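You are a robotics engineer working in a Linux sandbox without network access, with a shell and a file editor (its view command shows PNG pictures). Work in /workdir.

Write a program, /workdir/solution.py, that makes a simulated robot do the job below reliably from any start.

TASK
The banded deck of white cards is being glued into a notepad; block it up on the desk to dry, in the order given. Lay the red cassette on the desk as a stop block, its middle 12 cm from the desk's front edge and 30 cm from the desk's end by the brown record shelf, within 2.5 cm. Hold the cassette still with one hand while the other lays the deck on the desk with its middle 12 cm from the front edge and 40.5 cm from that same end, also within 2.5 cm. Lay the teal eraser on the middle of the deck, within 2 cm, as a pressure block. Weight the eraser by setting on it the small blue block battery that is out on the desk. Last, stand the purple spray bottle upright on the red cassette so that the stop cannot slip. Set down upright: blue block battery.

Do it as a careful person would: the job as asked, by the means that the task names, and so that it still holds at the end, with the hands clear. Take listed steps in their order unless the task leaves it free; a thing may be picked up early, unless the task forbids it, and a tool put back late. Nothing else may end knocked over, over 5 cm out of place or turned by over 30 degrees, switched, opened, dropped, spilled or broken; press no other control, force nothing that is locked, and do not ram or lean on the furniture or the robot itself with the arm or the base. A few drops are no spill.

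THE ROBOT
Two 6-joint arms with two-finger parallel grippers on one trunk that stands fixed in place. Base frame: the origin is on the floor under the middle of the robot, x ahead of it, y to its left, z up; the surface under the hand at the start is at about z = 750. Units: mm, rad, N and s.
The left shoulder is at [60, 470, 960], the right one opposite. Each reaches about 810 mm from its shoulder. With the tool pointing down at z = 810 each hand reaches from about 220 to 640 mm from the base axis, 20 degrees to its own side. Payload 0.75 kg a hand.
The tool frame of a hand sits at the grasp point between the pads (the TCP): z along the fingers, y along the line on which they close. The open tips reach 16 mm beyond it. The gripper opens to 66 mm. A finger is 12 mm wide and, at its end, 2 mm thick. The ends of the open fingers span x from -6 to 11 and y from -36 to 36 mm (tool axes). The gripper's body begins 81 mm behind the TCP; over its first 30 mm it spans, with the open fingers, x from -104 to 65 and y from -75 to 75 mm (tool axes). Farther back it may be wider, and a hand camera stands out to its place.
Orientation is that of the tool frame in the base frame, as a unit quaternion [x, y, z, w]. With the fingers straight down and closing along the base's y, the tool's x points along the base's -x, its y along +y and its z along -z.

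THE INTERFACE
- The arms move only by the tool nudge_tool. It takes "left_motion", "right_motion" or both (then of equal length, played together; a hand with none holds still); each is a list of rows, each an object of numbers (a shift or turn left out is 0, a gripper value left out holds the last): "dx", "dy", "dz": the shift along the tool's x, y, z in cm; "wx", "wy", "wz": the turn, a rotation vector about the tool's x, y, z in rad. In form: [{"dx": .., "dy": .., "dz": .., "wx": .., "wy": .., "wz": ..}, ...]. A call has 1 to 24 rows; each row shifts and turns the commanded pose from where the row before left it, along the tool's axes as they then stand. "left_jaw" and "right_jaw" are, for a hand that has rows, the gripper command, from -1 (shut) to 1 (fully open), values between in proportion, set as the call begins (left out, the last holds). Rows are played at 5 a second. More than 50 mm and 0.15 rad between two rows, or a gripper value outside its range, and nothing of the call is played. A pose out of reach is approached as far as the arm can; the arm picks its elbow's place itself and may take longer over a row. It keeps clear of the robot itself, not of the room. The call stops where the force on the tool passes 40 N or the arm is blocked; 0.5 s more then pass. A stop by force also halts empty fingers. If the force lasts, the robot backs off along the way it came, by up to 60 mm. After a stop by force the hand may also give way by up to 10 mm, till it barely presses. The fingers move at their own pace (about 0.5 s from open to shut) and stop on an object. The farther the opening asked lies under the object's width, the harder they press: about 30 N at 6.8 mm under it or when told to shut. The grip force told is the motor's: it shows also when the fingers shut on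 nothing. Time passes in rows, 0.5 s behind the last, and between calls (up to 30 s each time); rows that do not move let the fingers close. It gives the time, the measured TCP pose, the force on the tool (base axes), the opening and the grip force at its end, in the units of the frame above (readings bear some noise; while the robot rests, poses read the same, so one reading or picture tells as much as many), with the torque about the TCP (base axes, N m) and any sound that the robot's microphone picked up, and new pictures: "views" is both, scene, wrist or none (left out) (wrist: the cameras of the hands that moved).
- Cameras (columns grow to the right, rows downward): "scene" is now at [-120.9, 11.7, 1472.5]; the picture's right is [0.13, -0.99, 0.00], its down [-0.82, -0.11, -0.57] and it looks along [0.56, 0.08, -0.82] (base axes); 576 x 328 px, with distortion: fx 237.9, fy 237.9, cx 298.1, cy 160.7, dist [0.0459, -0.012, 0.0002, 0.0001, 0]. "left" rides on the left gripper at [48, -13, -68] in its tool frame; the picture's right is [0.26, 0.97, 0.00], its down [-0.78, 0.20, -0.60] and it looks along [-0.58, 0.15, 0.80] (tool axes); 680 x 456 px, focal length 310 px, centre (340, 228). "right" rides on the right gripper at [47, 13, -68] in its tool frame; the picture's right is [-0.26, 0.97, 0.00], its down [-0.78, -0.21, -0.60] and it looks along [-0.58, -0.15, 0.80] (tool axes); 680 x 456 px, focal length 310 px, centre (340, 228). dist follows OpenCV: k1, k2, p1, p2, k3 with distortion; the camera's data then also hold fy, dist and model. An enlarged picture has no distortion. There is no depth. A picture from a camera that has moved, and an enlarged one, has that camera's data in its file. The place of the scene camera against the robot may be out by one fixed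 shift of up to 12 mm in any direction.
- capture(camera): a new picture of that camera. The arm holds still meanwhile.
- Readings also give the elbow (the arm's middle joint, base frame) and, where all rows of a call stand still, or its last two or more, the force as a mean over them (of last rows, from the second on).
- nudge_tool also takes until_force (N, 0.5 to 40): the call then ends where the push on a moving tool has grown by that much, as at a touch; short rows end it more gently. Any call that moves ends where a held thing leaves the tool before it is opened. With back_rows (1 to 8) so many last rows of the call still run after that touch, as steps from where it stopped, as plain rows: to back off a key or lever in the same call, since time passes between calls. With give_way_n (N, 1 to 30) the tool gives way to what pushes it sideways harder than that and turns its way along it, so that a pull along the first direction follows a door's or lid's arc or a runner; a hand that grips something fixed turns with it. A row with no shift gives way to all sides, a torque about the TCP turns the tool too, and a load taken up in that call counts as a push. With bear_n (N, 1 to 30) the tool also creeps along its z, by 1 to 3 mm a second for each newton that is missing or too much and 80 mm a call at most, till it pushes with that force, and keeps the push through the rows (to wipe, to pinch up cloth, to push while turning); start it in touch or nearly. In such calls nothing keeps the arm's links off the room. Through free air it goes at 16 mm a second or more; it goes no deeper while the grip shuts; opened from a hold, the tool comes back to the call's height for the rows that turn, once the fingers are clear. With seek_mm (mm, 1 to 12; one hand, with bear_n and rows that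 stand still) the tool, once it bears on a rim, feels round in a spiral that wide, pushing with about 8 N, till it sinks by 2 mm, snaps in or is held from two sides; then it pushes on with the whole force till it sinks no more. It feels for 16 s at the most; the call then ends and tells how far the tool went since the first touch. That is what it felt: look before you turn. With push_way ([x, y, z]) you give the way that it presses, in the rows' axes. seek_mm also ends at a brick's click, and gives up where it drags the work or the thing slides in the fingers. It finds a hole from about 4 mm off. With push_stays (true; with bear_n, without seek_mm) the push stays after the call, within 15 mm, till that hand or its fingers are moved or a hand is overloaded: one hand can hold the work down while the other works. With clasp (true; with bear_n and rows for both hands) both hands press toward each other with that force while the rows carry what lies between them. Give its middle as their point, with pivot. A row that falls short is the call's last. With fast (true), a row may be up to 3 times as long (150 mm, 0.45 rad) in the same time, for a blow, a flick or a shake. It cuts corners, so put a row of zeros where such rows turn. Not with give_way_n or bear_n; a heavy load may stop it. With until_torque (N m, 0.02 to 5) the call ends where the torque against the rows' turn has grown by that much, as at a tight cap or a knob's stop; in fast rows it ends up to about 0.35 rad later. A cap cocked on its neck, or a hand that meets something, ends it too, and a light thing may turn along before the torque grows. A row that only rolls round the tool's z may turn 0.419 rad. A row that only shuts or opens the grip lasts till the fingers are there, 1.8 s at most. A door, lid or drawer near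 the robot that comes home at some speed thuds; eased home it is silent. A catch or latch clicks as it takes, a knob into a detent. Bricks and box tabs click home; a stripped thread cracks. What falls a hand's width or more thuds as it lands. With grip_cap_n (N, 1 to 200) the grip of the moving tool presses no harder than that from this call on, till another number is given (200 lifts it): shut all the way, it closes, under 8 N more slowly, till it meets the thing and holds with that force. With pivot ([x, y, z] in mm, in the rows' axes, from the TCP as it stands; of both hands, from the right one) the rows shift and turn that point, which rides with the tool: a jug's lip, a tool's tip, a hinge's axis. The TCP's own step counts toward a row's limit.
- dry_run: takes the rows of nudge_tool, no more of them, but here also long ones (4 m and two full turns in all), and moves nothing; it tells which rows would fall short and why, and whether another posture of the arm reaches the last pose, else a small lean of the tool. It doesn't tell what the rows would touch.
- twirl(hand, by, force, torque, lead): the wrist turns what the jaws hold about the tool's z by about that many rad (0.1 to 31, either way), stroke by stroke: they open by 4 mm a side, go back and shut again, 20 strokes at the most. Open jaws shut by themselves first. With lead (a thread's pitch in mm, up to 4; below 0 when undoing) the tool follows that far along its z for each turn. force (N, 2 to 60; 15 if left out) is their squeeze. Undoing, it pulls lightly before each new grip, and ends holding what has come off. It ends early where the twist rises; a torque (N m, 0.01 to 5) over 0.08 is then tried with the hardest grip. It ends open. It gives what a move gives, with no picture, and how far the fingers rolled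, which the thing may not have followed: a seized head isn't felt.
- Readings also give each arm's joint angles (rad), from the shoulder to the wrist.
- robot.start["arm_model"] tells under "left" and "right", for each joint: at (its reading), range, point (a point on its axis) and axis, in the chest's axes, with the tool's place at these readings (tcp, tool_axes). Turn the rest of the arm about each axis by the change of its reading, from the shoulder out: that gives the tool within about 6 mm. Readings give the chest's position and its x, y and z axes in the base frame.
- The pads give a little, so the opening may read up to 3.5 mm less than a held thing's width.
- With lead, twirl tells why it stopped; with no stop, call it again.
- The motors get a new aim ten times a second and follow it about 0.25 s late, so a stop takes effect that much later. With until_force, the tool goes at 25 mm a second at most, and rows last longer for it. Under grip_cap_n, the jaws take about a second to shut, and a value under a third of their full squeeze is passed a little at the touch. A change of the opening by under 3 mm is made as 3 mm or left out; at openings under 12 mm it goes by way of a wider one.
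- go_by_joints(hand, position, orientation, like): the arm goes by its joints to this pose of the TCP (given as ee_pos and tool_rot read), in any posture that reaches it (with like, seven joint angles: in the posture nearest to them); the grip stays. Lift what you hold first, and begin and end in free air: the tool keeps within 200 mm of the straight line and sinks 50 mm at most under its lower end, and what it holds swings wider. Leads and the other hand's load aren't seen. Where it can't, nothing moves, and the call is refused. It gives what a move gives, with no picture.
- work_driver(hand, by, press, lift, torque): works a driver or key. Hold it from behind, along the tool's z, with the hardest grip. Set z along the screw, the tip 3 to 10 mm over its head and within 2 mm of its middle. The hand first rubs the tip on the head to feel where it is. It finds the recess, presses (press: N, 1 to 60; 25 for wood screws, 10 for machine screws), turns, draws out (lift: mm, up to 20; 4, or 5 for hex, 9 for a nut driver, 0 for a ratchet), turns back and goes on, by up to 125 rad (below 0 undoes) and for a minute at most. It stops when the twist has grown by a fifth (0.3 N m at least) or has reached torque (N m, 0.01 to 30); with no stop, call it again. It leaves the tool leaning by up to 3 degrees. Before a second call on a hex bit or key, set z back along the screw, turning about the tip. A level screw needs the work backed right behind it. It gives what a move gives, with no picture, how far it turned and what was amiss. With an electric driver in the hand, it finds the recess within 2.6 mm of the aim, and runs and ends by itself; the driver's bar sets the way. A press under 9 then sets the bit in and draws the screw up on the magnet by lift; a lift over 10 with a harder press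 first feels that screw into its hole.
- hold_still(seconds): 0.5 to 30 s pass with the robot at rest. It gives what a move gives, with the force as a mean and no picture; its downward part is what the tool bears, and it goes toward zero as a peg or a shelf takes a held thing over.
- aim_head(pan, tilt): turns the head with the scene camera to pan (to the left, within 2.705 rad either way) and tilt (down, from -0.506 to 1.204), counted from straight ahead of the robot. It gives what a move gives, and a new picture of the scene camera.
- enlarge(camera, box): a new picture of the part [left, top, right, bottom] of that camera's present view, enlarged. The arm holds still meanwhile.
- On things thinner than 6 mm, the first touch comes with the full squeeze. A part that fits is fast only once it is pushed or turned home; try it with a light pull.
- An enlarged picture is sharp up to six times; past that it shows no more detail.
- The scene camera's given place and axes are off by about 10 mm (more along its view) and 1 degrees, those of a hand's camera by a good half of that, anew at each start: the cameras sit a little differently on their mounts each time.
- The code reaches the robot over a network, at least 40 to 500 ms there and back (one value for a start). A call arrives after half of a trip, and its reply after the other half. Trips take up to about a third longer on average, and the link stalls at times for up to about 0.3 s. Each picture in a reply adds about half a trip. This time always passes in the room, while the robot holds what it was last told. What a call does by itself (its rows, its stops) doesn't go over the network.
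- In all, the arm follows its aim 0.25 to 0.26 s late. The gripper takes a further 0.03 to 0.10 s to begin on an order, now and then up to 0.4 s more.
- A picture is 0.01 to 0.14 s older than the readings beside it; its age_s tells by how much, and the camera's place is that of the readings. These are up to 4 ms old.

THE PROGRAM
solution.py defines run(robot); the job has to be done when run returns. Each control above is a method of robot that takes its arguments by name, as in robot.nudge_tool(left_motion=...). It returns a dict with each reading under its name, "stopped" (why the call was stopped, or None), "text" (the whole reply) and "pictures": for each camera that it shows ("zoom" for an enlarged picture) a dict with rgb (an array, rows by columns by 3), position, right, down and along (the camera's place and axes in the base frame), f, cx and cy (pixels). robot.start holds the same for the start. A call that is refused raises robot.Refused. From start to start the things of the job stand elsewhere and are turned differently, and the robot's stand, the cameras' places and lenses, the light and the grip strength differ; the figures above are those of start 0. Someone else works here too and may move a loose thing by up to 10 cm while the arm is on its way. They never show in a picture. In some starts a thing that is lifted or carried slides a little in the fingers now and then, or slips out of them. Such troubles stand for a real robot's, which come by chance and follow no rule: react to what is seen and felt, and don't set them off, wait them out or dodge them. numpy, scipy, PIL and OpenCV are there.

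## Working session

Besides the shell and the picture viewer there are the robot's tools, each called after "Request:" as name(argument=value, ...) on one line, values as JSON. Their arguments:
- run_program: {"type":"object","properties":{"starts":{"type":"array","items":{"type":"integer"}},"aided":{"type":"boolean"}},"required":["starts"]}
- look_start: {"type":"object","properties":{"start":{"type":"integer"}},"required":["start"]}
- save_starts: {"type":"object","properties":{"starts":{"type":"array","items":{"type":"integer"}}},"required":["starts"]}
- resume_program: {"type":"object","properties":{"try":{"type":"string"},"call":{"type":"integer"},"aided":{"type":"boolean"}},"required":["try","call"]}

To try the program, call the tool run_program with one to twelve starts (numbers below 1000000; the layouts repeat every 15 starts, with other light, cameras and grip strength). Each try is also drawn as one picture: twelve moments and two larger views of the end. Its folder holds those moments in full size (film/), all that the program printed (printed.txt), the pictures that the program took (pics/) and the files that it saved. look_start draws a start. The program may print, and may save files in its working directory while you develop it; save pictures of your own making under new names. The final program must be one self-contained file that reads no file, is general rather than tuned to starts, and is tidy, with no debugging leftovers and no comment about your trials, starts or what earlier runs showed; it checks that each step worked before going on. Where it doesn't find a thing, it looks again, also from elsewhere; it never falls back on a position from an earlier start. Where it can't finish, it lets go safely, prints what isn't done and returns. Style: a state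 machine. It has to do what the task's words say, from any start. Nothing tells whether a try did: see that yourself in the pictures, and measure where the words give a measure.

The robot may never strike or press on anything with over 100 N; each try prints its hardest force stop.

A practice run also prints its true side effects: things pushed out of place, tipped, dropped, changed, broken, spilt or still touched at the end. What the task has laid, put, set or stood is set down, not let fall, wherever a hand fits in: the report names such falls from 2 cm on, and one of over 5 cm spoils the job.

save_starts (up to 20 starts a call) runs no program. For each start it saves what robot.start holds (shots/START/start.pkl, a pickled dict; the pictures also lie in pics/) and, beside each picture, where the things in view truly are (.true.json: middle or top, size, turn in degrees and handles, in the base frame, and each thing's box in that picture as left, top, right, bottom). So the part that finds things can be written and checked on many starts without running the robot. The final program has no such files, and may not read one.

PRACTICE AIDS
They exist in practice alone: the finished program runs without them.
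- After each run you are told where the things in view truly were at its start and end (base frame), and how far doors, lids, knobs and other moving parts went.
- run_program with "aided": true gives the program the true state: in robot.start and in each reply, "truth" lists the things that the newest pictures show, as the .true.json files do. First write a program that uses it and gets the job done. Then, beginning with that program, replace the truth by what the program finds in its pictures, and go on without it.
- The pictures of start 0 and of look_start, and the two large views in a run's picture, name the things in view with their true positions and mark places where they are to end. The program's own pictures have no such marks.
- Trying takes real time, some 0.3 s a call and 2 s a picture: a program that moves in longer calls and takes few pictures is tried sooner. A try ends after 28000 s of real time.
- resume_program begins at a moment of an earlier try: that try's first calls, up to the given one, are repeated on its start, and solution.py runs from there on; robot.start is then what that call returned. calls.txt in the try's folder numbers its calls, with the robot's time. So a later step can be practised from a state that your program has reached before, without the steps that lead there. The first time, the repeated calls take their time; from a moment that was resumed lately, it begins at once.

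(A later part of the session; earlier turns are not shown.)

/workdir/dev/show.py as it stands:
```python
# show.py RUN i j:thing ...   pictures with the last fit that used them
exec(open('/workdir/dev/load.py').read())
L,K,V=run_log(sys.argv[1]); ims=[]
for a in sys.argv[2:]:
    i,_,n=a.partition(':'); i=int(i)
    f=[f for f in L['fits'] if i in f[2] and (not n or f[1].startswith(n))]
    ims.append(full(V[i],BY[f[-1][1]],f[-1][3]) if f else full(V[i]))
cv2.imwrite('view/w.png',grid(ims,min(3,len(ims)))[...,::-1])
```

```bash
cd /workdir && sed -n 295,362p src/60_job.py; cat runs/006_start3/dbg.txt | grep -v "view \|    find" | head -150
```

```text
            room = clearance(*arm.balls(q, spread), self.solids(arm, but=[thing])[1:])
            apart = clearance(*arm.balls(q[0], spread), keep_free)
            cost = 2 * (1 + tools[:, Z, Z]) + 5 * crowding(room, 40).max(0) + 5 * crowding(apart, 60)
            cost += crowding(spare, 0.35).max(0) + np.where((spare.min(0) > 0) & (room.min(0) > 8), 0, np.inf)
            if cost.min() == np.inf:
                break
            place = places[cost.argmin()]
            arm.travel(before @ place @ LOOK_BACK, self.solids(arm))
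            if not self.measure(thing, [arm.look()]):
                self.seek(thing)
            if not self.has_moved(thing, before):
                tool = self.desk.poses[thing] @ place
                self.holder = arm
                arm.set_gap(spread)
                arm.glide(tool @ shift(z=-30), shift(z=10) @ tool, pace=12)
                arm.settle(shift(z=2) @ tool, 2.0)
                arm.press_down(5, 8, stay=True)
                if abs(arm.pose[Z, 3] - tool[Z, 3]) < 4.5:
                    return
                break
        raise Setback(f"could not hold the {thing.name}")

    def release_hold(self):
        arm, self.holder = self.holder, None
        if arm is not None:
            arm.glide(shift(z=14) @ arm.pose, shift(z=14) @ arm.pose @ shift(z=-50), pace=6)
            arm.set_gap(OPENING)

    def let_go(self):
        """Empties both hands, setting down what they hold, and draws them back."""
        for arm in self.arms:
            if arm is not self.holder and arm.pose[Z, 3] < 1030:
                arm.look()
                if arm.load and arm.gap > 8:
                    arm.press_down(2, 16)
                if arm.load:
                    self.desk.poses[arm.load.thing] = upright(arm.pose @ arm.load.within)
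                arm.load = None
                arm.set_gap(OPENING)
                self.back_off(arm)
        self.release_hold()


# ---------------------------------------------------------------- the job


class State(Enum):
    SURVEY = auto()
    LAY_CASSETTE = auto()
    LAY_DECK = auto()
    LAY_ERASER = auto()
    SET_BATTERY = auto()
    STAND_BOTTLE = auto()
    INSPECT = auto()
    RECOVER = auto()
    DONE = auto()
    GIVE_UP = auto()


STEPS = {State.LAY_CASSETTE: CASSETTE, State.LAY_DECK: DECK, State.LAY_ERASER: ERASER,
         State.SET_BATTERY: BATTERY, State.STAND_BOTTLE: BOTTLE}


class Job(Handler):
    """The state machine: each state does its step and names the next state."""

    PATIENCE = 10  # setbacks that are put up with

   1.2 #1   gap left 66.0 66.0 (314.9 161.1 1057.0 y179.8 t0.8)
   5.0 #2   travel left (200.0 420.0 1100.0 y151.4 t0.0) err [-1.   1.2  0.9] q [ 0.33 -0.7   2.02  0.01  1.8  -0.16] gap 66.0
   6.2 #3   gap right 66.0 66.0 (391.7 -145.7 976.6 y-179.9 t0.8)
  10.9 #4   travel right (250.0 -450.0 1080.0 y-151.4 t0.0) err [-2.  -0.1  1.6] q [ 0.09 -0.57  2.02  0.01  1.68 -0.4 ] gap 66.0
  12.0 #6 search cassette [0] True (352.8 146.5 750.1 y-90.3 t0.0) true(332.0 147.0 750 y-90 t0) sup 0.81 shown 1.00
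  12.0 #6 search deck [0] True (321.7 -212.9 750.1 y-90.4 t0.0) true(304.0 -210.0 750 y-90 t0) sup 0.87 shown 1.00
  12.0 #6 search eraser [0] True (493.0 -166.7 750.0 y-94.9 t0.0) true(474.0 -163.0 750 y-90 t0) sup 0.87 shown 1.00
  12.0 #6 search battery [0] True (501.1 55.3 750.0 y88.5 t0.0) true(478.0 57.0 750 y88 t0) sup 0.81 shown 1.00
  12.0 #6 search bottle [0] True (459.9 220.3 749.9 y-54.7 t0.0) true(439.2 220.8 750 y-49 t0) sup 0.80 shown 1.00
  82.7 #27   travel left (200.0 420.0 1100.0 y151.4 t0.0) err [-4.5 -1.8  2. ] q [ 0.36 -0.71  2.03  0.    1.8  -0.13] gap 66.0
 136.9 #46   travel right (250.0 -450.0 1080.0 y-151.4 t0.0) err [-1.5 -0.9  1.2] q [ 0.1  -0.57  2.02  0.    1.68 -0.39] gap 66.0
 136.9 #47 calibrated 18 [255, 462, 297] 8.3s
 136.9 #47     [-2.9 19.3 -5.2  0.4  0.2 -0.6]
 136.9 #47     [-1.3 -1.1  1.1  3.8  0.1 -1.8  0.4 -1.2 -5.3  7.  20.4  0.4  0.3  0. ]
 136.9 #47     [ 0.2 -0.1 -0.4 -0.7  0.4  4.1 -0.2  0.1 -2.2 -1.5 -2.4 -0.1  0.   0.1]
 136.9 #47 corner True 239.0 348.0 750.0 true [245.0, 350.0]
 136.9 #47 search cassette [17] True (335.7 144.5 749.9 y-89.7 t0.0) true(332.0 147.0 750 y-90 t0) sup 0.80 shown 1.00
 136.9 #47 search deck [17] True (308.7 -213.4 750.1 y-89.8 t0.0) true(304.0 -210.0 750 y-90 t0) sup 0.87 shown 1.00
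 136.9 #47 search eraser [17] True (480.0 -166.6 750.0 y-94.2 t0.0) true(474.0 -163.0 750 y-90 t0) sup 0.87 shown 1.00
 136.9 #47 search battery [17] True (485.1 55.1 750.0 y91.8 t0.0) true(478.0 57.0 750 y88 t0) sup 0.82 shown 1.00
 136.9 #47 search bottle [17] True (439.4 218.7 749.9 y-53.8 t0.0) true(439.2 220.8 750 y-49 t0) sup 0.79 shown 1.00
 136.9 #47 corner True 252.0 345.0 754.0 true [245.0, 350.0]
 136.9 #47 PLAN cassette left (335.7 147.8 771.9 y-89.7 t0.0) -> (372.0 48.3 772.0 y-90.0 t0.0) 64
 151.3 #48   gap left 66.0 66.0 (187.2 411.0 1104.1 y150.3 t4.2)
 157.8 #50   travel left (335.9 112.8 856.9 y-89.7 t0.0) err [ 1.3  2.1 -6.9] q [ 0.93  0.5   1.6  -0.06  1.07  2.51] gap 66.0
 158.9 #52 refit cassette [19] True (332.5 143.4 754.0 y-89.6 t0.0) true(332.0 147.0 750 y-90 t0) sup 0.90 shown 1.00
 161.0 #53   glide left (332.5 146.7 801.0 y-89.6 t0.0) err [ 1.  -1.  -0.9] [ 0.1 -0.2 -0.3] dq [ 1.  6. -7. -4.  2. 10.] F [3.9, -5.4, 3.7] gap 66.0
 162.0 #54 refit cassette [20] True (332.8 142.9 754.4 y-89.7 t0.0) true(332.0 147.0 750 y-90 t0) sup 0.87 shown 0.70
 162.0 #54 refit cassette [19, 20] True (332.7 143.3 754.2 y-89.7 t0.1) true(332.0 147.0 750 y-90 t0) sup 0.94 shown 1.70
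 162.0 #54 PICK_UP cassette
 164.7 #55   glide left (321.2 146.6 790.5 y-89.7 t12.0) err [-0.7  1.6 -0.2] [-0.3 -0.2  0.3] dq [ -2.  -1.   1.   6.   5. -11.] F [9.4, -12.8, -6.9] gap 66.0
 166.1 #56   glide left (321.2 146.6 790.5 y-89.7 t12.0) err [-0.7  0.1 -0.1] [-0.1 -0.  -0.2] dq [ 1. -1.  1.  1.  0.  3.] F [-2.0, 5.2, -4.8] gap 66.0
 167.8 #57   glide left (323.7 146.6 778.7 y-89.7 t12.0) err [ 0.6 -0.1  1.8] [ 0.4  0.1 -0. ] dq [  1.  -5.   3. -10.  -3.   9.] F [-7.3, 9.7, 4.4] gap 66.0
 169.2 #58   glide left (323.7 146.6 778.7 y-89.7 t12.0) err [ 0.6 -0.3 -0.2] [ 0.  0. -0.] dq [-1.  2. -2. -1. -1. -0.] F [-8.4, 12.4, 3.4] gap 66.0
 170.8 #59   glide left (332.2 146.7 778.7 y-89.7 t12.0) err [-1.6 -0.5 -0.2] [0.  0.2 0.1] dq [ 3. -2.  5.  0. -6.  2.] F [-10.0, 12.7, 4.2] gap 66.0
 173.8 #60   glide left (338.6 146.7 772.2 y-89.7 t0.1) err [0.4 0.  0. ] [-0.2 -0.2 -0.3] dq [-1.  3. -6.  0.  9.  5.] F [-9.9, 11.4, 3.1] gap 66.0
 175.2 #61   gap left 0 62.4 (339.4 146.2 772.7 y-89.4 t0.2)
 177.0 #62   glide left (339.4 146.2 792.5 y-89.4 t0.2) err [-1.4  1.3 -4.3] [-0.4 -0.3  0.1] dq [-1.  9.  2.  4. -3. -5.] F [-1.8, 2.8, -10.7] gap 62.4
 178.0 #63 load cassette [-0.5 -0.6 -0.4 -0.3 -0.7 -0. ] (337.8 144.2 770.2 y-89.4 t1.0) true(337.0 148.0 765 y-90 t1) gap 62.4
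 180.9 #64   travel left (372.5 47.6 792.5 y-90.0 t0.8) err [0.3 0.2 1.8] q [ 0.96  0.81  1.23 -0.08  1.11  2.54] gap 62.4
 181.9 #65 load cassette [-0.8 -0.6 -0.5 -0.2 -0.9 -0.1] (372.4 45.5 775.7 y-90.5 t0.6) true(371.0 49.0 770 y-91 t1) gap 62.4
 181.9 #65 SET_DOWN
 183.6 #66   glide left (372.5 47.2 779.5 y-89.9 t0.9) err [ 0.1 -0.3  1. ] [ 0.2 -0.1  0. ] dq [ 1. -1. -2. -4.  2.  3.] F [-9.0, 13.0, 3.9] gap 62.4
 184.9 #67   glide left (372.5 47.2 779.5 y-89.9 t0.9) err [-0.6  0.4 -1.6] [-0.2 -0.2 -0.2] dq [ 0.  4. -2.  0.  2.  4.] F [-3.7, 2.8, 3.5] gap 62.4
 186.4 #68   glide left (372.5 47.2 779.5 y-89.9 t0.9) err [ 0.8  1.1 -1.6] [-0.3 -0.1 -0.3] dq [-4.  4. -2.  3.  1.  1.] F [10.4, -15.4, -6.1] gap 62.4
 187.8 #69   glide left (372.5 47.2 773.5 y-89.9 t0.9) err [-1.6 -1.2  1.7] [-0.1 -0.   0.4] dq [ 3. -2. -3.  1.  6. -3.] F [-2.5, 6.1, 4.3] gap 62.4
 189.2 #70   pressed left (371.6 45.0 773.6 y-90.3 t0.8) F [-4.1, 7.4, 8.5] gap 62.4
 190.4 #71   gap left 66.0 66.0 (371.8 44.7 771.0 y-90.3 t0.7)
 192.6 #72   glide left (371.6 44.4 800.0 y-90.3 t0.7) err [-1.   2.4 -6.6] [-0.5 -0.8  0.1] dq [-1. 13. -1. -1.  3. -1.] F [-2.5, 3.4, -8.7] gap 66.0
 193.8 #73   gap left 66.0 66.0 (371.0 46.3 793.9 y-90.3 t1.2)
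 197.1 #75   glide left (370.9 11.0 857.0 y-90.4 t0.0) err [0.8 0.4 5.8] [ 0.3  0.3 -0.1] dq [ -1. -13.   4.  -2.   0.   2.] F [-15.1, 24.3, -2.1] gap 66.0
 198.1 #76 refit cassette [23, 24] True (370.6 42.7 754.3 y-90.2 t0.0) true(370.0 46.0 750 y-90 t0) sup 0.94 shown 1.70
 198.1 #76 HOLD cassette
 212.5 #79   travel left (374.7 69.0 869.0 y-30.2 t20.0) err [-0.   1.4 -3.4] q [ 0.98  0.47  1.63 -0.28  0.74 -2.54] gap 66.0
 213.5 #80 refit cassette [25] True (370.5 43.2 754.4 y-90.1 t0.0) true(370.0 46.0 750 y-90 t0) sup 0.89 shown 0.99
 215.0 #81   gap left 30.0 29.9 (374.6 70.5 866.3 y-29.9 t20.0)
 217.4 #82   glide left (371.2 71.4 787.3 y-30.1 t20.0) err [ 0.6 -1.4  3. ] [-0.1  0.1  0.2] dq [-0. -4. -5.  5.  5. -9.] F [-8.4, 10.1, 5.3] gap 29.9
 219.0 #83   glide left (371.2 71.4 779.3 y-30.1 t20.0) err [0.5 0.4 1. ] [-0.   0.5  0.1] dq [ -0.  -5.   8. -12. -10.   9.] F [3.3, -4.5, 5.9] gap 29.9
 221.2 #84   pressed left (373.0 70.4 777.9 y-30.2 t21.1) F [-1.8, 1.1, 10.6] gap 29.9
 221.2 #84 PLAN deck right (308.7 -216.7 772.4 y90.2 t0.0) -> (372.0 -66.1 772.3 y90.0 t0.0) 58
 222.5 #85   gap right 66.0 66.0 (246.6 -452.8 1087.5 y-155.5 t1.7)
 228.7 #87   travel right (308.6 -181.7 857.4 y90.2 t0.0) err [ -3.1   0.1 -11.3] q [0.86 0.31 1.93 0.02 0.94 2.34] gap 66.0
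 229.9 #89 refit deck [27] True (306.2 -210.8 753.0 y-89.8 t0.0) true(304.0 -210.0 750 y-90 t0) sup 0.75 shown 1.00
 232.0 #90   glide right (306.2 -214.1 801.5 y90.2 t0.0) err [ 0.2 -0.9  0.7] [ 0.1 -0.1  0.5] dq [-3. -2. -0.  1.  5.  5.] F [0.9, 3.4, 6.6] gap 66.0
 233.0 #91 refit deck [28] True (306.3 -211.6 752.5 y-90.2 t0.0) true(304.0 -210.0 750 y-90 t0) sup 0.72 shown 0.91
 233.0 #91 refit deck [27, 28] True (306.3 -211.3 752.5 y-90.0 t0.1) true(304.0 -210.0 750 y-90 t0) sup 0.77 shown 1.91
 233.0 #91 PICK_UP deck
 234.9 #92   glide right (306.3 -214.6 785.0 y90.0 t0.1) err [-1.9 -0.4 -0.8] [-0.   0.1 -0.3] dq [ 2. -2.  8.  2. -8. -4.] F [1.4, 0.5, 5.1] gap 66.0
 236.3 #93   glide right (306.3 -214.6 785.0 y90.0 t0.1) err [1.2 0.2 0.6] [-0.2  0.3  0. ] dq [-3. -2.  1.  2. -6. -4.] F [-8.4, -6.7, 1.7] gap 66.0
 237.7 #94   glide right (306.3 -214.6 785.0 y90.0 t0.1) err [-0.3  0.6  0.4] [ 0.1 -0.1 -0.2] dq [ 2.  1. -4. -1.  6.  0.] F [-7.7, -7.7, 3.3] gap 66.0
 239.3 #95   glide right (306.3 -214.6 770.8 y90.0 t0.1) err [ 0.4 -0.9 -0.8] [-0.  -0.3  0.2] dq [ 0.  3. -2. -8.  2. 10.] F [1.9, 2.7, 6.4] gap 66.0
 240.7 #96   gap right 0 56.9 (307.0 -215.2 770.1 y90.0 t0.1)
 242.7 #97   glide right (307.0 -215.2 791.6 y90.0 t0.1) err [ 0.5 -0.1 -0.2] [ 0.1 -0.   0.4] dq [-2.  2. -3.  2.  3.  4.] F [-2.3, -0.9, -9.7] gap 56.9
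 243.7 #98 load deck [-0.6  0.   0.7 -0.   0.   0. ] (307.6 -211.5 773.8 y-90.4 t0.0) true(306.0 -210.0 772 y-90 t0) gap 56.9
 247.6 #99   travel right (372.0 -66.7 791.6 y90.0 t0.0) err [-3.2 -1.1 -1.8] q [0.92 0.76 1.35 0.   1.05 2.42] gap 56.9
 248.7 #100 load deck [-0.6  0.   0.7 -0.   0.   0. ] (368.3 -63.0 772.2 y-89.6 t0.6) true(367.0 -62.0 769 y-90 t1) gap 56.9
 248.7 #100 refit cassette [30] False (370.5 43.2 754.4 y-90.1 t0.0) true(372.0 44.0 750 y-91 t0) sup 0.00 shown 0.00
 248.7 #101 SET_DOWN
 250.5 #102   glide right (372.0 -66.7 778.6 y90.0 t0.0) err [ 1.5 -1.  -0.9] [ 0.2 -0.4  0. ] dq [ -3.   7. -10.  -2.  10.  -2.] F [-9.7, -11.6, 4.4] gap 56.9
 251.9 #103   glide right (372.0 -66.7 778.6 y90.0 t0.0) err [-1.8 -1.6 -4.8] [ 0.4 -0.1  0.1] dq [-1.  5.  9.  5. -9. -2.] F [12.1, 15.3, -6.8] gap 56.9
 253.3 #104   glide right (372.0 -66.7 778.6 y90.0 t0.0) err [0.7 0.4 0.3] [-0.1 -0.1  0.1] dq [ 0.  2. -5. -2.  3.  2.] F [1.1, 2.1, -8.0] gap 56.9
 255.0 #105   glide right (372.0 -66.7 772.6 y90.0 t0.0) err [0.3 1.  3.7] [-0.2  0.5 -0.4] dq [ 0. -9.  4.  2. -4. -9.] F [2.0, 2.4, 4.9] gap 56.9
 256.4 #106   pressed right (372.3 -65.0 771.3 y90.4 t0.7) F [1.1, 0.7, 4.7] gap 56.9
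 257.8 #107   gap right 66.0 66.0 (372.1 -65.3 770.3 y90.4 t0.5)
 260.2 #108   glide right (372.0 -65.6 800.5 y90.4 t0.5) err [ 0.2 -0.4 -2.4] [ 0.  0. -0.] dq [-1.  4.  2.  0. -6. -1.] F [-0.3, 0.0, -8.5] gap 66.0
 261.4 #109   gap right 66.0 66.0 (372.2 -66.0 798.0 y90.4 t0.5)
 264.7 #111   glide right (372.2 -29.2 857.3 y90.4 t0.0) err [ 0.8 -0.   3.6] [-0.1  0.4  0.2] dq [-2. -8.  2.  2. -1.  2.] F [-11.7, -17.2, -0.7] gap 66.0
 265.8 #112 refit deck [32, 33] True (371.8 -61.5 751.6 y-89.3 t0.0) true(370.0 -60.0 750 y-89 t0) sup 0.59 shown 1.91
 265.8 #112 RELEASE_HOLD
 269.1 #113   glide left (357.5 79.6 838.6 y-30.2 t21.1) err [ -0.6   1.4 -10.3] [ 0.4 -1.  -0.2] dq [-1. 23. -4. -0. -1.  5.] F [9.5, -13.7, -8.2] gap 29.9
 270.7 #114   gap left 66.0 66.0 (356.5 82.4 828.8 y-30.0 t19.8)
 279.7 #116   travel left (200.0 420.0 1100.0 y151.4 t0.0) err [-0.7  4.5  0.7] q [ 0.31 -0.69  2.03 -0.04  1.79 -0.18] gap 66.0
 286.5 #118   travel right (250.0 -450.0 1080.0 y-151.4 t0.0) err [-3.9 -0.9  3.5] q [ 0.08 -0.57  2.02  0.03  1.68 -0.48] gap 66.0
 286.5 #118 PLAN eraser right (479.8 -169.9 772.7 y85.8 t0.0) -> (371.8 -64.8 781.3 y90.7 t0.0) 22
 287.8 #119   gap right 66.0 66.0 (246.1 -450.9 1083.5 y-151.6 t1.0)
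 294.4 #121   travel right (482.3 -135.0 857.7 y85.8 t0.0) err [  0.6   2.7 -10.7] q [0.67 0.8  1.06 0.01 1.3  2.24] gap 66.0
 294.4 #122 search cassette [34] False (370.5 43.2 754.4 y-90.1 t0.0) true(370.0 47.0 750 y-90 t0) sup 0.36 shown 1.00
 295.8 #123 refit eraser [35] True (475.3 -164.8 753.7 y-89.6 t0.0) true(474.0 -163.0 750 y-90 t0) sup 0.76 shown 1.00
 297.9 #124   glide right (475.4 -168.1 803.2 y90.4 t0.0) err [-2.6 -4.8 -4. ] [ 0.5 -0.5  0.3] dq [-4. -1. 18. -2. -4.  3.] F [15.5, 11.9, -4.3] gap 66.0
 298.9 #125 refit eraser [36] True (476.6 -165.6 753.8 y-89.1 t0.0) true(474.0 -163.0 750 y-90 t0) sup 0.63 shown 1.00
 298.9 #125 refit eraser [35, 36] True (475.6 -165.4 753.8 y-90.7 t0.0) true(474.0 -163.0 750 y-90 t0) sup 0.75 shown 2.00
 298.9 #125 PICK_UP eraser
 300.2 #126   gap right 54 54.1 (472.8 -172.9 799.2 y90.0 t0.7)
 301.8 #127   glide right (475.6 -168.7 787.3 y89.3 t0.0) err [0.7 3.4 6.4] [-0.5  0.6 -0.6] dq [  3. -11.  -2.   4.   1.  -9.] F [-8.6, -6.9, 4.6] gap 54.1
 303.2 #128   glide right (475.6 -168.7 787.3 y89.3 t0.0) err [ 0.7 -2.3 -1.6] [0.2 0.1 0.3] dq [-6.  2.  3.  4. -2. -2.] F [1.8, 1.5, 4.1] gap 54.1
 304.6 #129   glide right (475.6 -168.7 787.3 y89.3 t0.0) err [0.1 1.7 0.2] [-0.1 -0.   0.1] dq [ 3.  2. -4. -2.  1.  7.] F [-7.3, -5.6, -3.1] gap 54.1
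 306.2 #130   glide right (475.6 -168.7 772.5 y89.3 t0.0) err [ 0.  -1.5  0.6] [-0.1 -0.2  0.2] dq [-1. -3.  4. -5.  0.  5.] F [-0.1, 1.2, 4.3] gap 54.1
 307.6 #131   glide right (475.6 -168.7 772.5 y89.3 t0.0) err [ 0.9  1.  -0.9] [ 0.1  0.2 -0. ] dq [-1.  6. -8.  4.  2. -3.] F [-13.2, -11.2, 3.6] gap 54.1
 309.1 #132   glide right (475.6 -168.7 772.5 y89.3 t0.0) err [-3.  -0.5 -3. ] [ 0.4 -0.4 -0.2] dq [ 3.  3.  6. -2.  0.  2.] F [16.4, 11.6, -5.1] gap 54.1
 310.5 #133   gap right 0 21.1 (472.7 -169.2 770.0 y89.5 t0.4)
 312.4 #134   glide right (472.7 -169.2 790.2 y89.5 t0.4) err [-0.1  0.6 -3.2] [ 0.3 -0.2 -0.1] dq [ 1. 11. -9. -0.  5.  0.] F [-0.8, -0.7, -8.7] gap 21.1
 313.4 #135 load eraser [-0.8  0.4  1.4  0.   8.9 -0.9] (473.4 -164.9 770.6 y-91.5 t8.4) true(471.0 -162.0 768 y-92 t0) gap 21.1
 317.2 #136   travel right (371.4 -62.9 791.8 y91.6 t8.9) err [ 2.2 -1.3  3.2] q [ 0.95  0.84  1.18 -0.1   1.25  2.46] gap 20.8
 318.1 #137 load eraser [-1.1  0.   1.9 -0.   8.7 -2. ] (373.9 -62.4 777.7 y-90.2 t1.0) true(372.0 -59.0 771 y-90 t8) gap 20.8
 318.1 #137 refit deck [38] False (371.8 -61.5 751.6 y-89.3 t0.0) true(370.0 -60.0 750 y-89 t0) sup 0.22 shown 0.27
 318.1 #138 search cassette [39] False (370.5 43.2 754.4 y-90.1 t0.0) true(370.0 47.0 750 y-90 t0) sup 0.31 shown 0.90
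 318.1 #138 SET_DOWN
 320.1 #139   glide right (371.8 -63.4 786.9 y92.7 t8.7) err [1.  0.8 2.5] [-0.2  0.1  0.2] dq [ 0. -2. -5. -2.  4.  4.] F [-3.0, -3.9, 4.1] gap 20.8
 321.6 #140   glide right (371.8 -63.4 786.9 y92.7 t8.7) err [ 0.3 -1.2 -1.6] [ 0.4 -0.2  0.2] dq [-3.  5. -3.  3.  4. -1.] F [1.5, 3.1, 4.7] gap 20.8
 323.0 #141   glide right (371.8 -63.4 786.9 y92.7 t8.7) err [-0.7 -1.2 -2.1] [ 0.2 -0.4 -0.1] dq [ 0.  5. -1. -1.  4. -1.] F [11.4, 13.9, -3.9] gap 20.8
 324.4 #142   glide right (371.8 -63.4 780.9 y92.7 t8.7) err [0.1 0.1 3.4] [-0.1  0.1 -0.2] dq [ 0. -8.  2. -1.  2. -4.] F [0.3, 0.4, 7.1] gap 20.8
 325.8 #143   pressed right (372.2 -62.9 784.2 y92.9 t8.5) F [-3.2, -4.6, 7.3] gap 20.8
 327.2 #144   gap right 54 53.8 (372.2 -62.9 782.6 y92.9 t8.5)
 329.6 #145   glide right (371.9 -58.4 813.0 y92.9 t8.5) err [-0.8  0.1 -5.6] [ 0.4 -0.6  0. ] dq [  2.  17. -12.  -1.   8.   3.] F [-0.6, -0.5, -7.6] gap 53.8
 330.8 #146   gap right 66.0 65.8 (370.5 -57.4 808.4 y92.9 t9.0)
 334.1 #148   glide right (371.6 -29.4 866.3 y91.0 t0.0) err [ 1.7 -2.1  0.4] [-0.1 -0.1  0. ] dq [-4. -3.  4. -3. -1. -2.] F [5.3, 9.1, -4.5] gap 65.8
 335.1 #149 refit eraser [40, 41] True (371.1 -60.7 763.1 y-88.4 t0.0) true(369.0 -58.0 761 y-88 t0) sup 0.55 shown 2.00
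 342.0 #151   travel right (250.0 -450.0 1080.0 y-151.4 t0.0) err [-3.8 -2.7  1.5] q [ 0.06 -0.57  2.03  0.04  1.68 -0.5 ] gap 65.8
 342.0 #151 PLAN battery left (485.0 55.0 792.0 y-178.2 t20.0) -> (371.0 -60.7 813.2 y-178.4 t20.0) 26
 343.3 #152   gap left 66.0 66.0 (196.3 425.3 1099.9 y151.2 t1.9)
 350.1 #154   travel left (423.1 53.1 859.9 y-178.2 t20.0) err [  1.1   1.4 -10.7] q [ 0.98  0.71  1.26 -0.4   1.04  1.16] gap 66.0
 351.2 #156 refit battery [43] True (480.5 54.7 753.5 y87.7 t0.0) true(478.0 57.0 750 y88 t0) sup 0.80 shown 1.00
 353.1 #157   glide left (463.9 55.4 836.7 y177.7 t20.0) err [-0.5  0.6 -1.4] [-0.3 -0.  -0.4] dq [ 1.  2.  2. -5.  0. 12.] F [-14.8, 17.8, 2.3] gap 66.0
 354.1 #158 refit battery [44] True (480.6 53.9 754.0 y89.1 t0.0) true(478.0 57.0 750 y88 t0) sup 0.86 shown 1.00
 354.1 #158 refit battery [43, 44] True (480.6 54.1 753.9 y90.7 t0.0) true(478.0 57.0 750 y88 t0) sup 0.85 shown 2.00
 354.1 #158 PICK_UP battery
 355.6 #159   gap left 58 58.0 (464.2 53.3 835.7 y178.1 t20.0)
 357.2 #160   glide left (469.5 54.0 822.0 y-179.3 t20.0) err [-0.7  1.5  0.3] [-0.   0.1  0.4] dq [-1. -5.  9.  2. -2. -9.] F [-14.6, 18.1, 2.2] gap 58.0
 358.6 #161   glide left (469.5 54.0 822.0 y-179.3 t20.0) err [-0.8 -0.3 -1.5] [-0.2  0.1  0. ] dq [ 2.  4. -2.  0.  3.  1.] F [-3.5, 4.4, 4.1] gap 58.0
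 360.1 #162   glide left (469.5 54.0 822.0 y-179.3 t20.0) err [ 0.1 -0.3 -2.3] [ 0.  -0.1  0. ] dq [ 1.  4.  2. -3. -6.  3.] F [14.9, -18.7, -3.1] gap 58.0
 362.1 #163   glide left (480.4 54.1 791.9 y-179.3 t20.0) err [-0.6  1.4  2.7] [ 0.  -0.2 -0.2] dq [  0. -12.  14.  -5.  -4.   7.] F [-14.6, 16.8, 4.9] gap 58.0
 363.4 #164   glide left (480.4 54.1 791.9 y-179.3 t20.0) err [ 3.2 -0.   0.2] [-0.  -0.1 -0.2] dq [ -4.   7. -15.   0.   6.  -2.] F [-16.5, 20.1, 3.5] gap 58.0
 364.9 #165   glide left (480.4 54.1 791.9 y-179.3 t20.0) err [-1.7 -1.3 -2.5] [-0.2  0.3  0.3] dq [ 3.  7. -7.  3.  6. -4.] F [15.9, -18.8, -4.3] gap 58.0
 366.3 #166   gap left 0 25.5 (478.3 52.8 789.9 y-179.8 t19.6)
 368.7 #167   glide left (478.3 52.8 821.1 y-179.8 t19.6) err [-1.8  1.5 -7.3] [-0.2  0.4  0.2] dq [ -0.   7.  11.   1. -10.   1.] F [0.6, -0.8, -9.0] gap 25.5
 369.7 #168 load battery [-0.3 -1.6  2.7  0.   0.7 -0.1] (478.3 54.6 779.7 y90.1 t0.7) true(476.0 58.0 776 y89 t1) gap 25.5
 373.6 #169   travel left (369.3 -60.9 820.5 y-178.6 t20.0) err [ 3.2 -1.3  6.5] q [ 1.17  1.07  0.65 -0.41  1.31  1.27] gap 25.5
 374.6 #170 load battery [-0.4 -1.2  3.1  0.7  1.  -0.4] (374.1 -62.2 792.0 y91.2 t0.6) true(373.0 -58.0 787 y90 t1) gap 25.5
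 374.6 #170 refit eraser [46] True (371.3 -61.9 764.1 y-88.4 t0.0) true(369.0 -58.0 761 y-88 t0) sup 0.85 shown 0.55
 374.6 #170 SET_DOWN
```

```bash
cd /workdir && ls runs/ runs/006_start3 runs/006_start3/film; cat dev/tplan.py dev/tfind.py
```

```text
runs/:
002_start0
003_start2
004_start1
004_start13
004_start3
004_start4
005_start13
006_start3

runs/006_start3:
calls.txt
dbg.txt
film
film.png
log.pkl
pics
printed.txt
solution.py

runs/006_start3/film:
00_0s.png
01_31s.png
02_63s.png
03_103s.png
04_161s.png
05_228s.png
06_353s.png
07_491s.png
08_636s.png
09_745s.png
10_872s.png
11_977s.png
# offline check of the planners on all layouts
exec(open('/workdir/dev/load.py').read())
import json
class R: pass
rng=np.random.default_rng(int(sys.argv[2]) if len(sys.argv)>2 else 0); jig=int(sys.argv[1])
for s in range(15):
    r=R(); r.start=pickle.load(open(f'/workdir/shots/{s}/start.pkl','rb'))
    th=[t for g in glob.glob(f'/workdir/shots/{s}/**/*.true.json',recursive=True) for t in json.load(open(g))['things']]
    J=Job(r); D=J.desk
    d=[t for t in th if t['name']=='desk front']; m=[t for t in th if t['name']=='card reader']
    D.front,D.end=(d[0]['top'][0]-150,d[0]['top'][1]+1050) if d else (m[0]['centre'][0]-390,m[0]['centre'][1]+450)
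    for t in THINGS:
        c=sorted([x for x in th if x['name']==NAMES[t.name]],key=lambda x:x['centre'][0])[0]; D.poses[t]=tpose(c)@shift(9.5 if t is BOTTLE else 0)
    moved=''
    if jig:
        t=THINGS[rng.integers(5)]
        while True:
            a=rng.uniform(0,6.28); P=shift(*(rng.uniform(50,100)*np.array([np.cos(a),np.sin(a)])))@D.poses[t]@turn(Z,rng.uniform(-.5,.5))
            pts=apply(P,t.bulk())
            if clearance(pts,0.,D.solids([t])[1:])>15 and pts[:,0].min()>D.front+5 and pts[:,1].max()<D.end-5 and pts[:,0].max()<D.front+345: break
        D.poses[t]=P; moved=t.name
    def park(a): a.q=a.linkage.motor_angles(shift(*PARKING[a.hand])@pointing(-a.linkage.side*.5,0.))
    out=[]; t0=time.time()
    def do(t,goals,arms):
        try:
            p=J.plan(t,goals,arms); a=p.arm; T=D.poses[t]@p.grip
            c=[J.grasp_cost(a,t,P,p.grip[None],p.opening)[0] for P in (D.poses[t],goals[p.choice])]
            ok=a.route(a.pose,T@LOOK_BACK,J.solids(a)) is not None
            out.append('%s:%s %d° %.1f/%.1f%s'%(t.name[:4],a.hand[0],round(np.degrees(np.arccos(-T[2,2]))),*c,'' if ok else ' NOROUTE')); D.poses[t]=goals[p.choice]
        except Setback as e: out.append('FAIL '+t.name); D.poses[t]=goals[0]
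    for t in THINGS:
        for a in J.arms: park(a)
        for o in D.in_the_way(t): out.append('aside'); do(o,D.free_spots(o),J.arms)
        if t is DECK:
            class Stop(Exception): pass
            L=J.arms[0]
            def tr(goal,sol,margin=30):
                T=goal@np.linalg.inv(LOOK_BACK); out.append('hold %d°%s'%(round(np.degrees(np.arccos(-T[2,2]))),'' if L.route(L.pose,goal,sol) is not None else ' NOROUTE')); L.q=L.linkage.motor_angles(T); L.gap=30; raise Stop
            L.travel=tr
            try: J.lay_deck()
            except Stop: pass
            except Setback: out.append('FAIL hold')
            del L.travel
        do(t,D.goals(t),J.arms[1:] if t is DECK else J.arms); J.arms[0].gap=66
    print(s,moved,' | '.join(out),'%.0fs'%(time.time()-t0))
exec(open('/workdir/dev/load.py').read())
for s in map(int,sys.argv[1:]):
    K,V,T=calibrated(s)
    for th in THINGS:
        P=tpose(T[NAMES[th.name]])
        if th is BOTTLE: P=P@shift(9.5)
        vs=[v for v in V if th.outline.support(P[None],[v],1.5)[1][0]>.6]
        if s==4 and th is DECK: continue
        Q=th.outline.fit(P,vs,RESTING*[1,1,5,1,1,1]); lev=Q[2,3]
        area=((200,680),(-400,380))
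        out=[]; t=time.time()
        sets=[[V[2]],V[:3]]+[[v] for v in sorted(vs,key=lambda v:np.linalg.norm(v.position-P[:3,3]))[:6]]
        for S in sets:
            R,sup=th.find(S,area,lev); d=between(Q,R)
            out.append('%.0f/%.0f:%.2f'%(np.hypot(*d[:2]),np.degrees(d[5]),sup))
        dt=(time.time()-t)/len(sets)
        far=[v for v in V if th.outline.support(P[None],[v],1.5)[1][0]<.02][:4]
        print(s,th.name,'%.1fs'%dt,' '.join(out),'| absent',[round(float(th.find([v],area,lev)[1]),2) for v in far])
```

```bash
cd /workdir && grep -n "bottle" runs/006_start3/dbg.txt | grep -v "    find" | sed -n 3,10p; rm -f view/w.png; python3 dev/show.py 006_start3 49 50:bottle 51:bottle 52 53 54
```

```text
227: 399.6 #183 PLAN bottle left (441.0 216.5 961.9 y126.2 t10.0) -> (370.5 40.6 971.9 y89.9 t10.0) 24
232: 405.9 #187 refit bottle [50] True (440.1 217.6 754.3 y-47.8 t0.0) true(439.2 220.8 750 y-49 t0) sup 0.69 shown 0.97
235: 408.8 #189 refit bottle [51] False (440.1 217.6 754.3 y-47.8 t0.0) true(439.2 220.8 750 y-49 t0) sup 0.35 shown 0.44
238: 410.9 #191 PLAN bottle left (442.1 215.7 962.3 y132.2 t10.0) -> (370.5 40.6 971.9 y89.9 t10.0) 24
243: 414.9 #195 refit bottle [54] True (440.2 217.5 754.2 y-49.3 t0.0) true(439.2 220.8 750 y-49 t0) sup 0.71 shown 0.93
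246: 418.0 #197 refit bottle [55] False (440.2 217.5 754.2 y-49.3 t0.0) true(439.2 220.8 750 y-49 t0) sup 0.29 shown 0.52
249: 420.1 #199 PLAN bottle left (442.0 215.4 962.2 y130.7 t10.0) -> (370.5 40.6 971.9 y89.9 t10.0) 24
254: 424.1 #203 refit bottle [58] True (440.2 217.6 754.0 y-49.2 t0.1) true(439.2 220.8 750 y-49 t0) sup 0.69 shown 0.94
```

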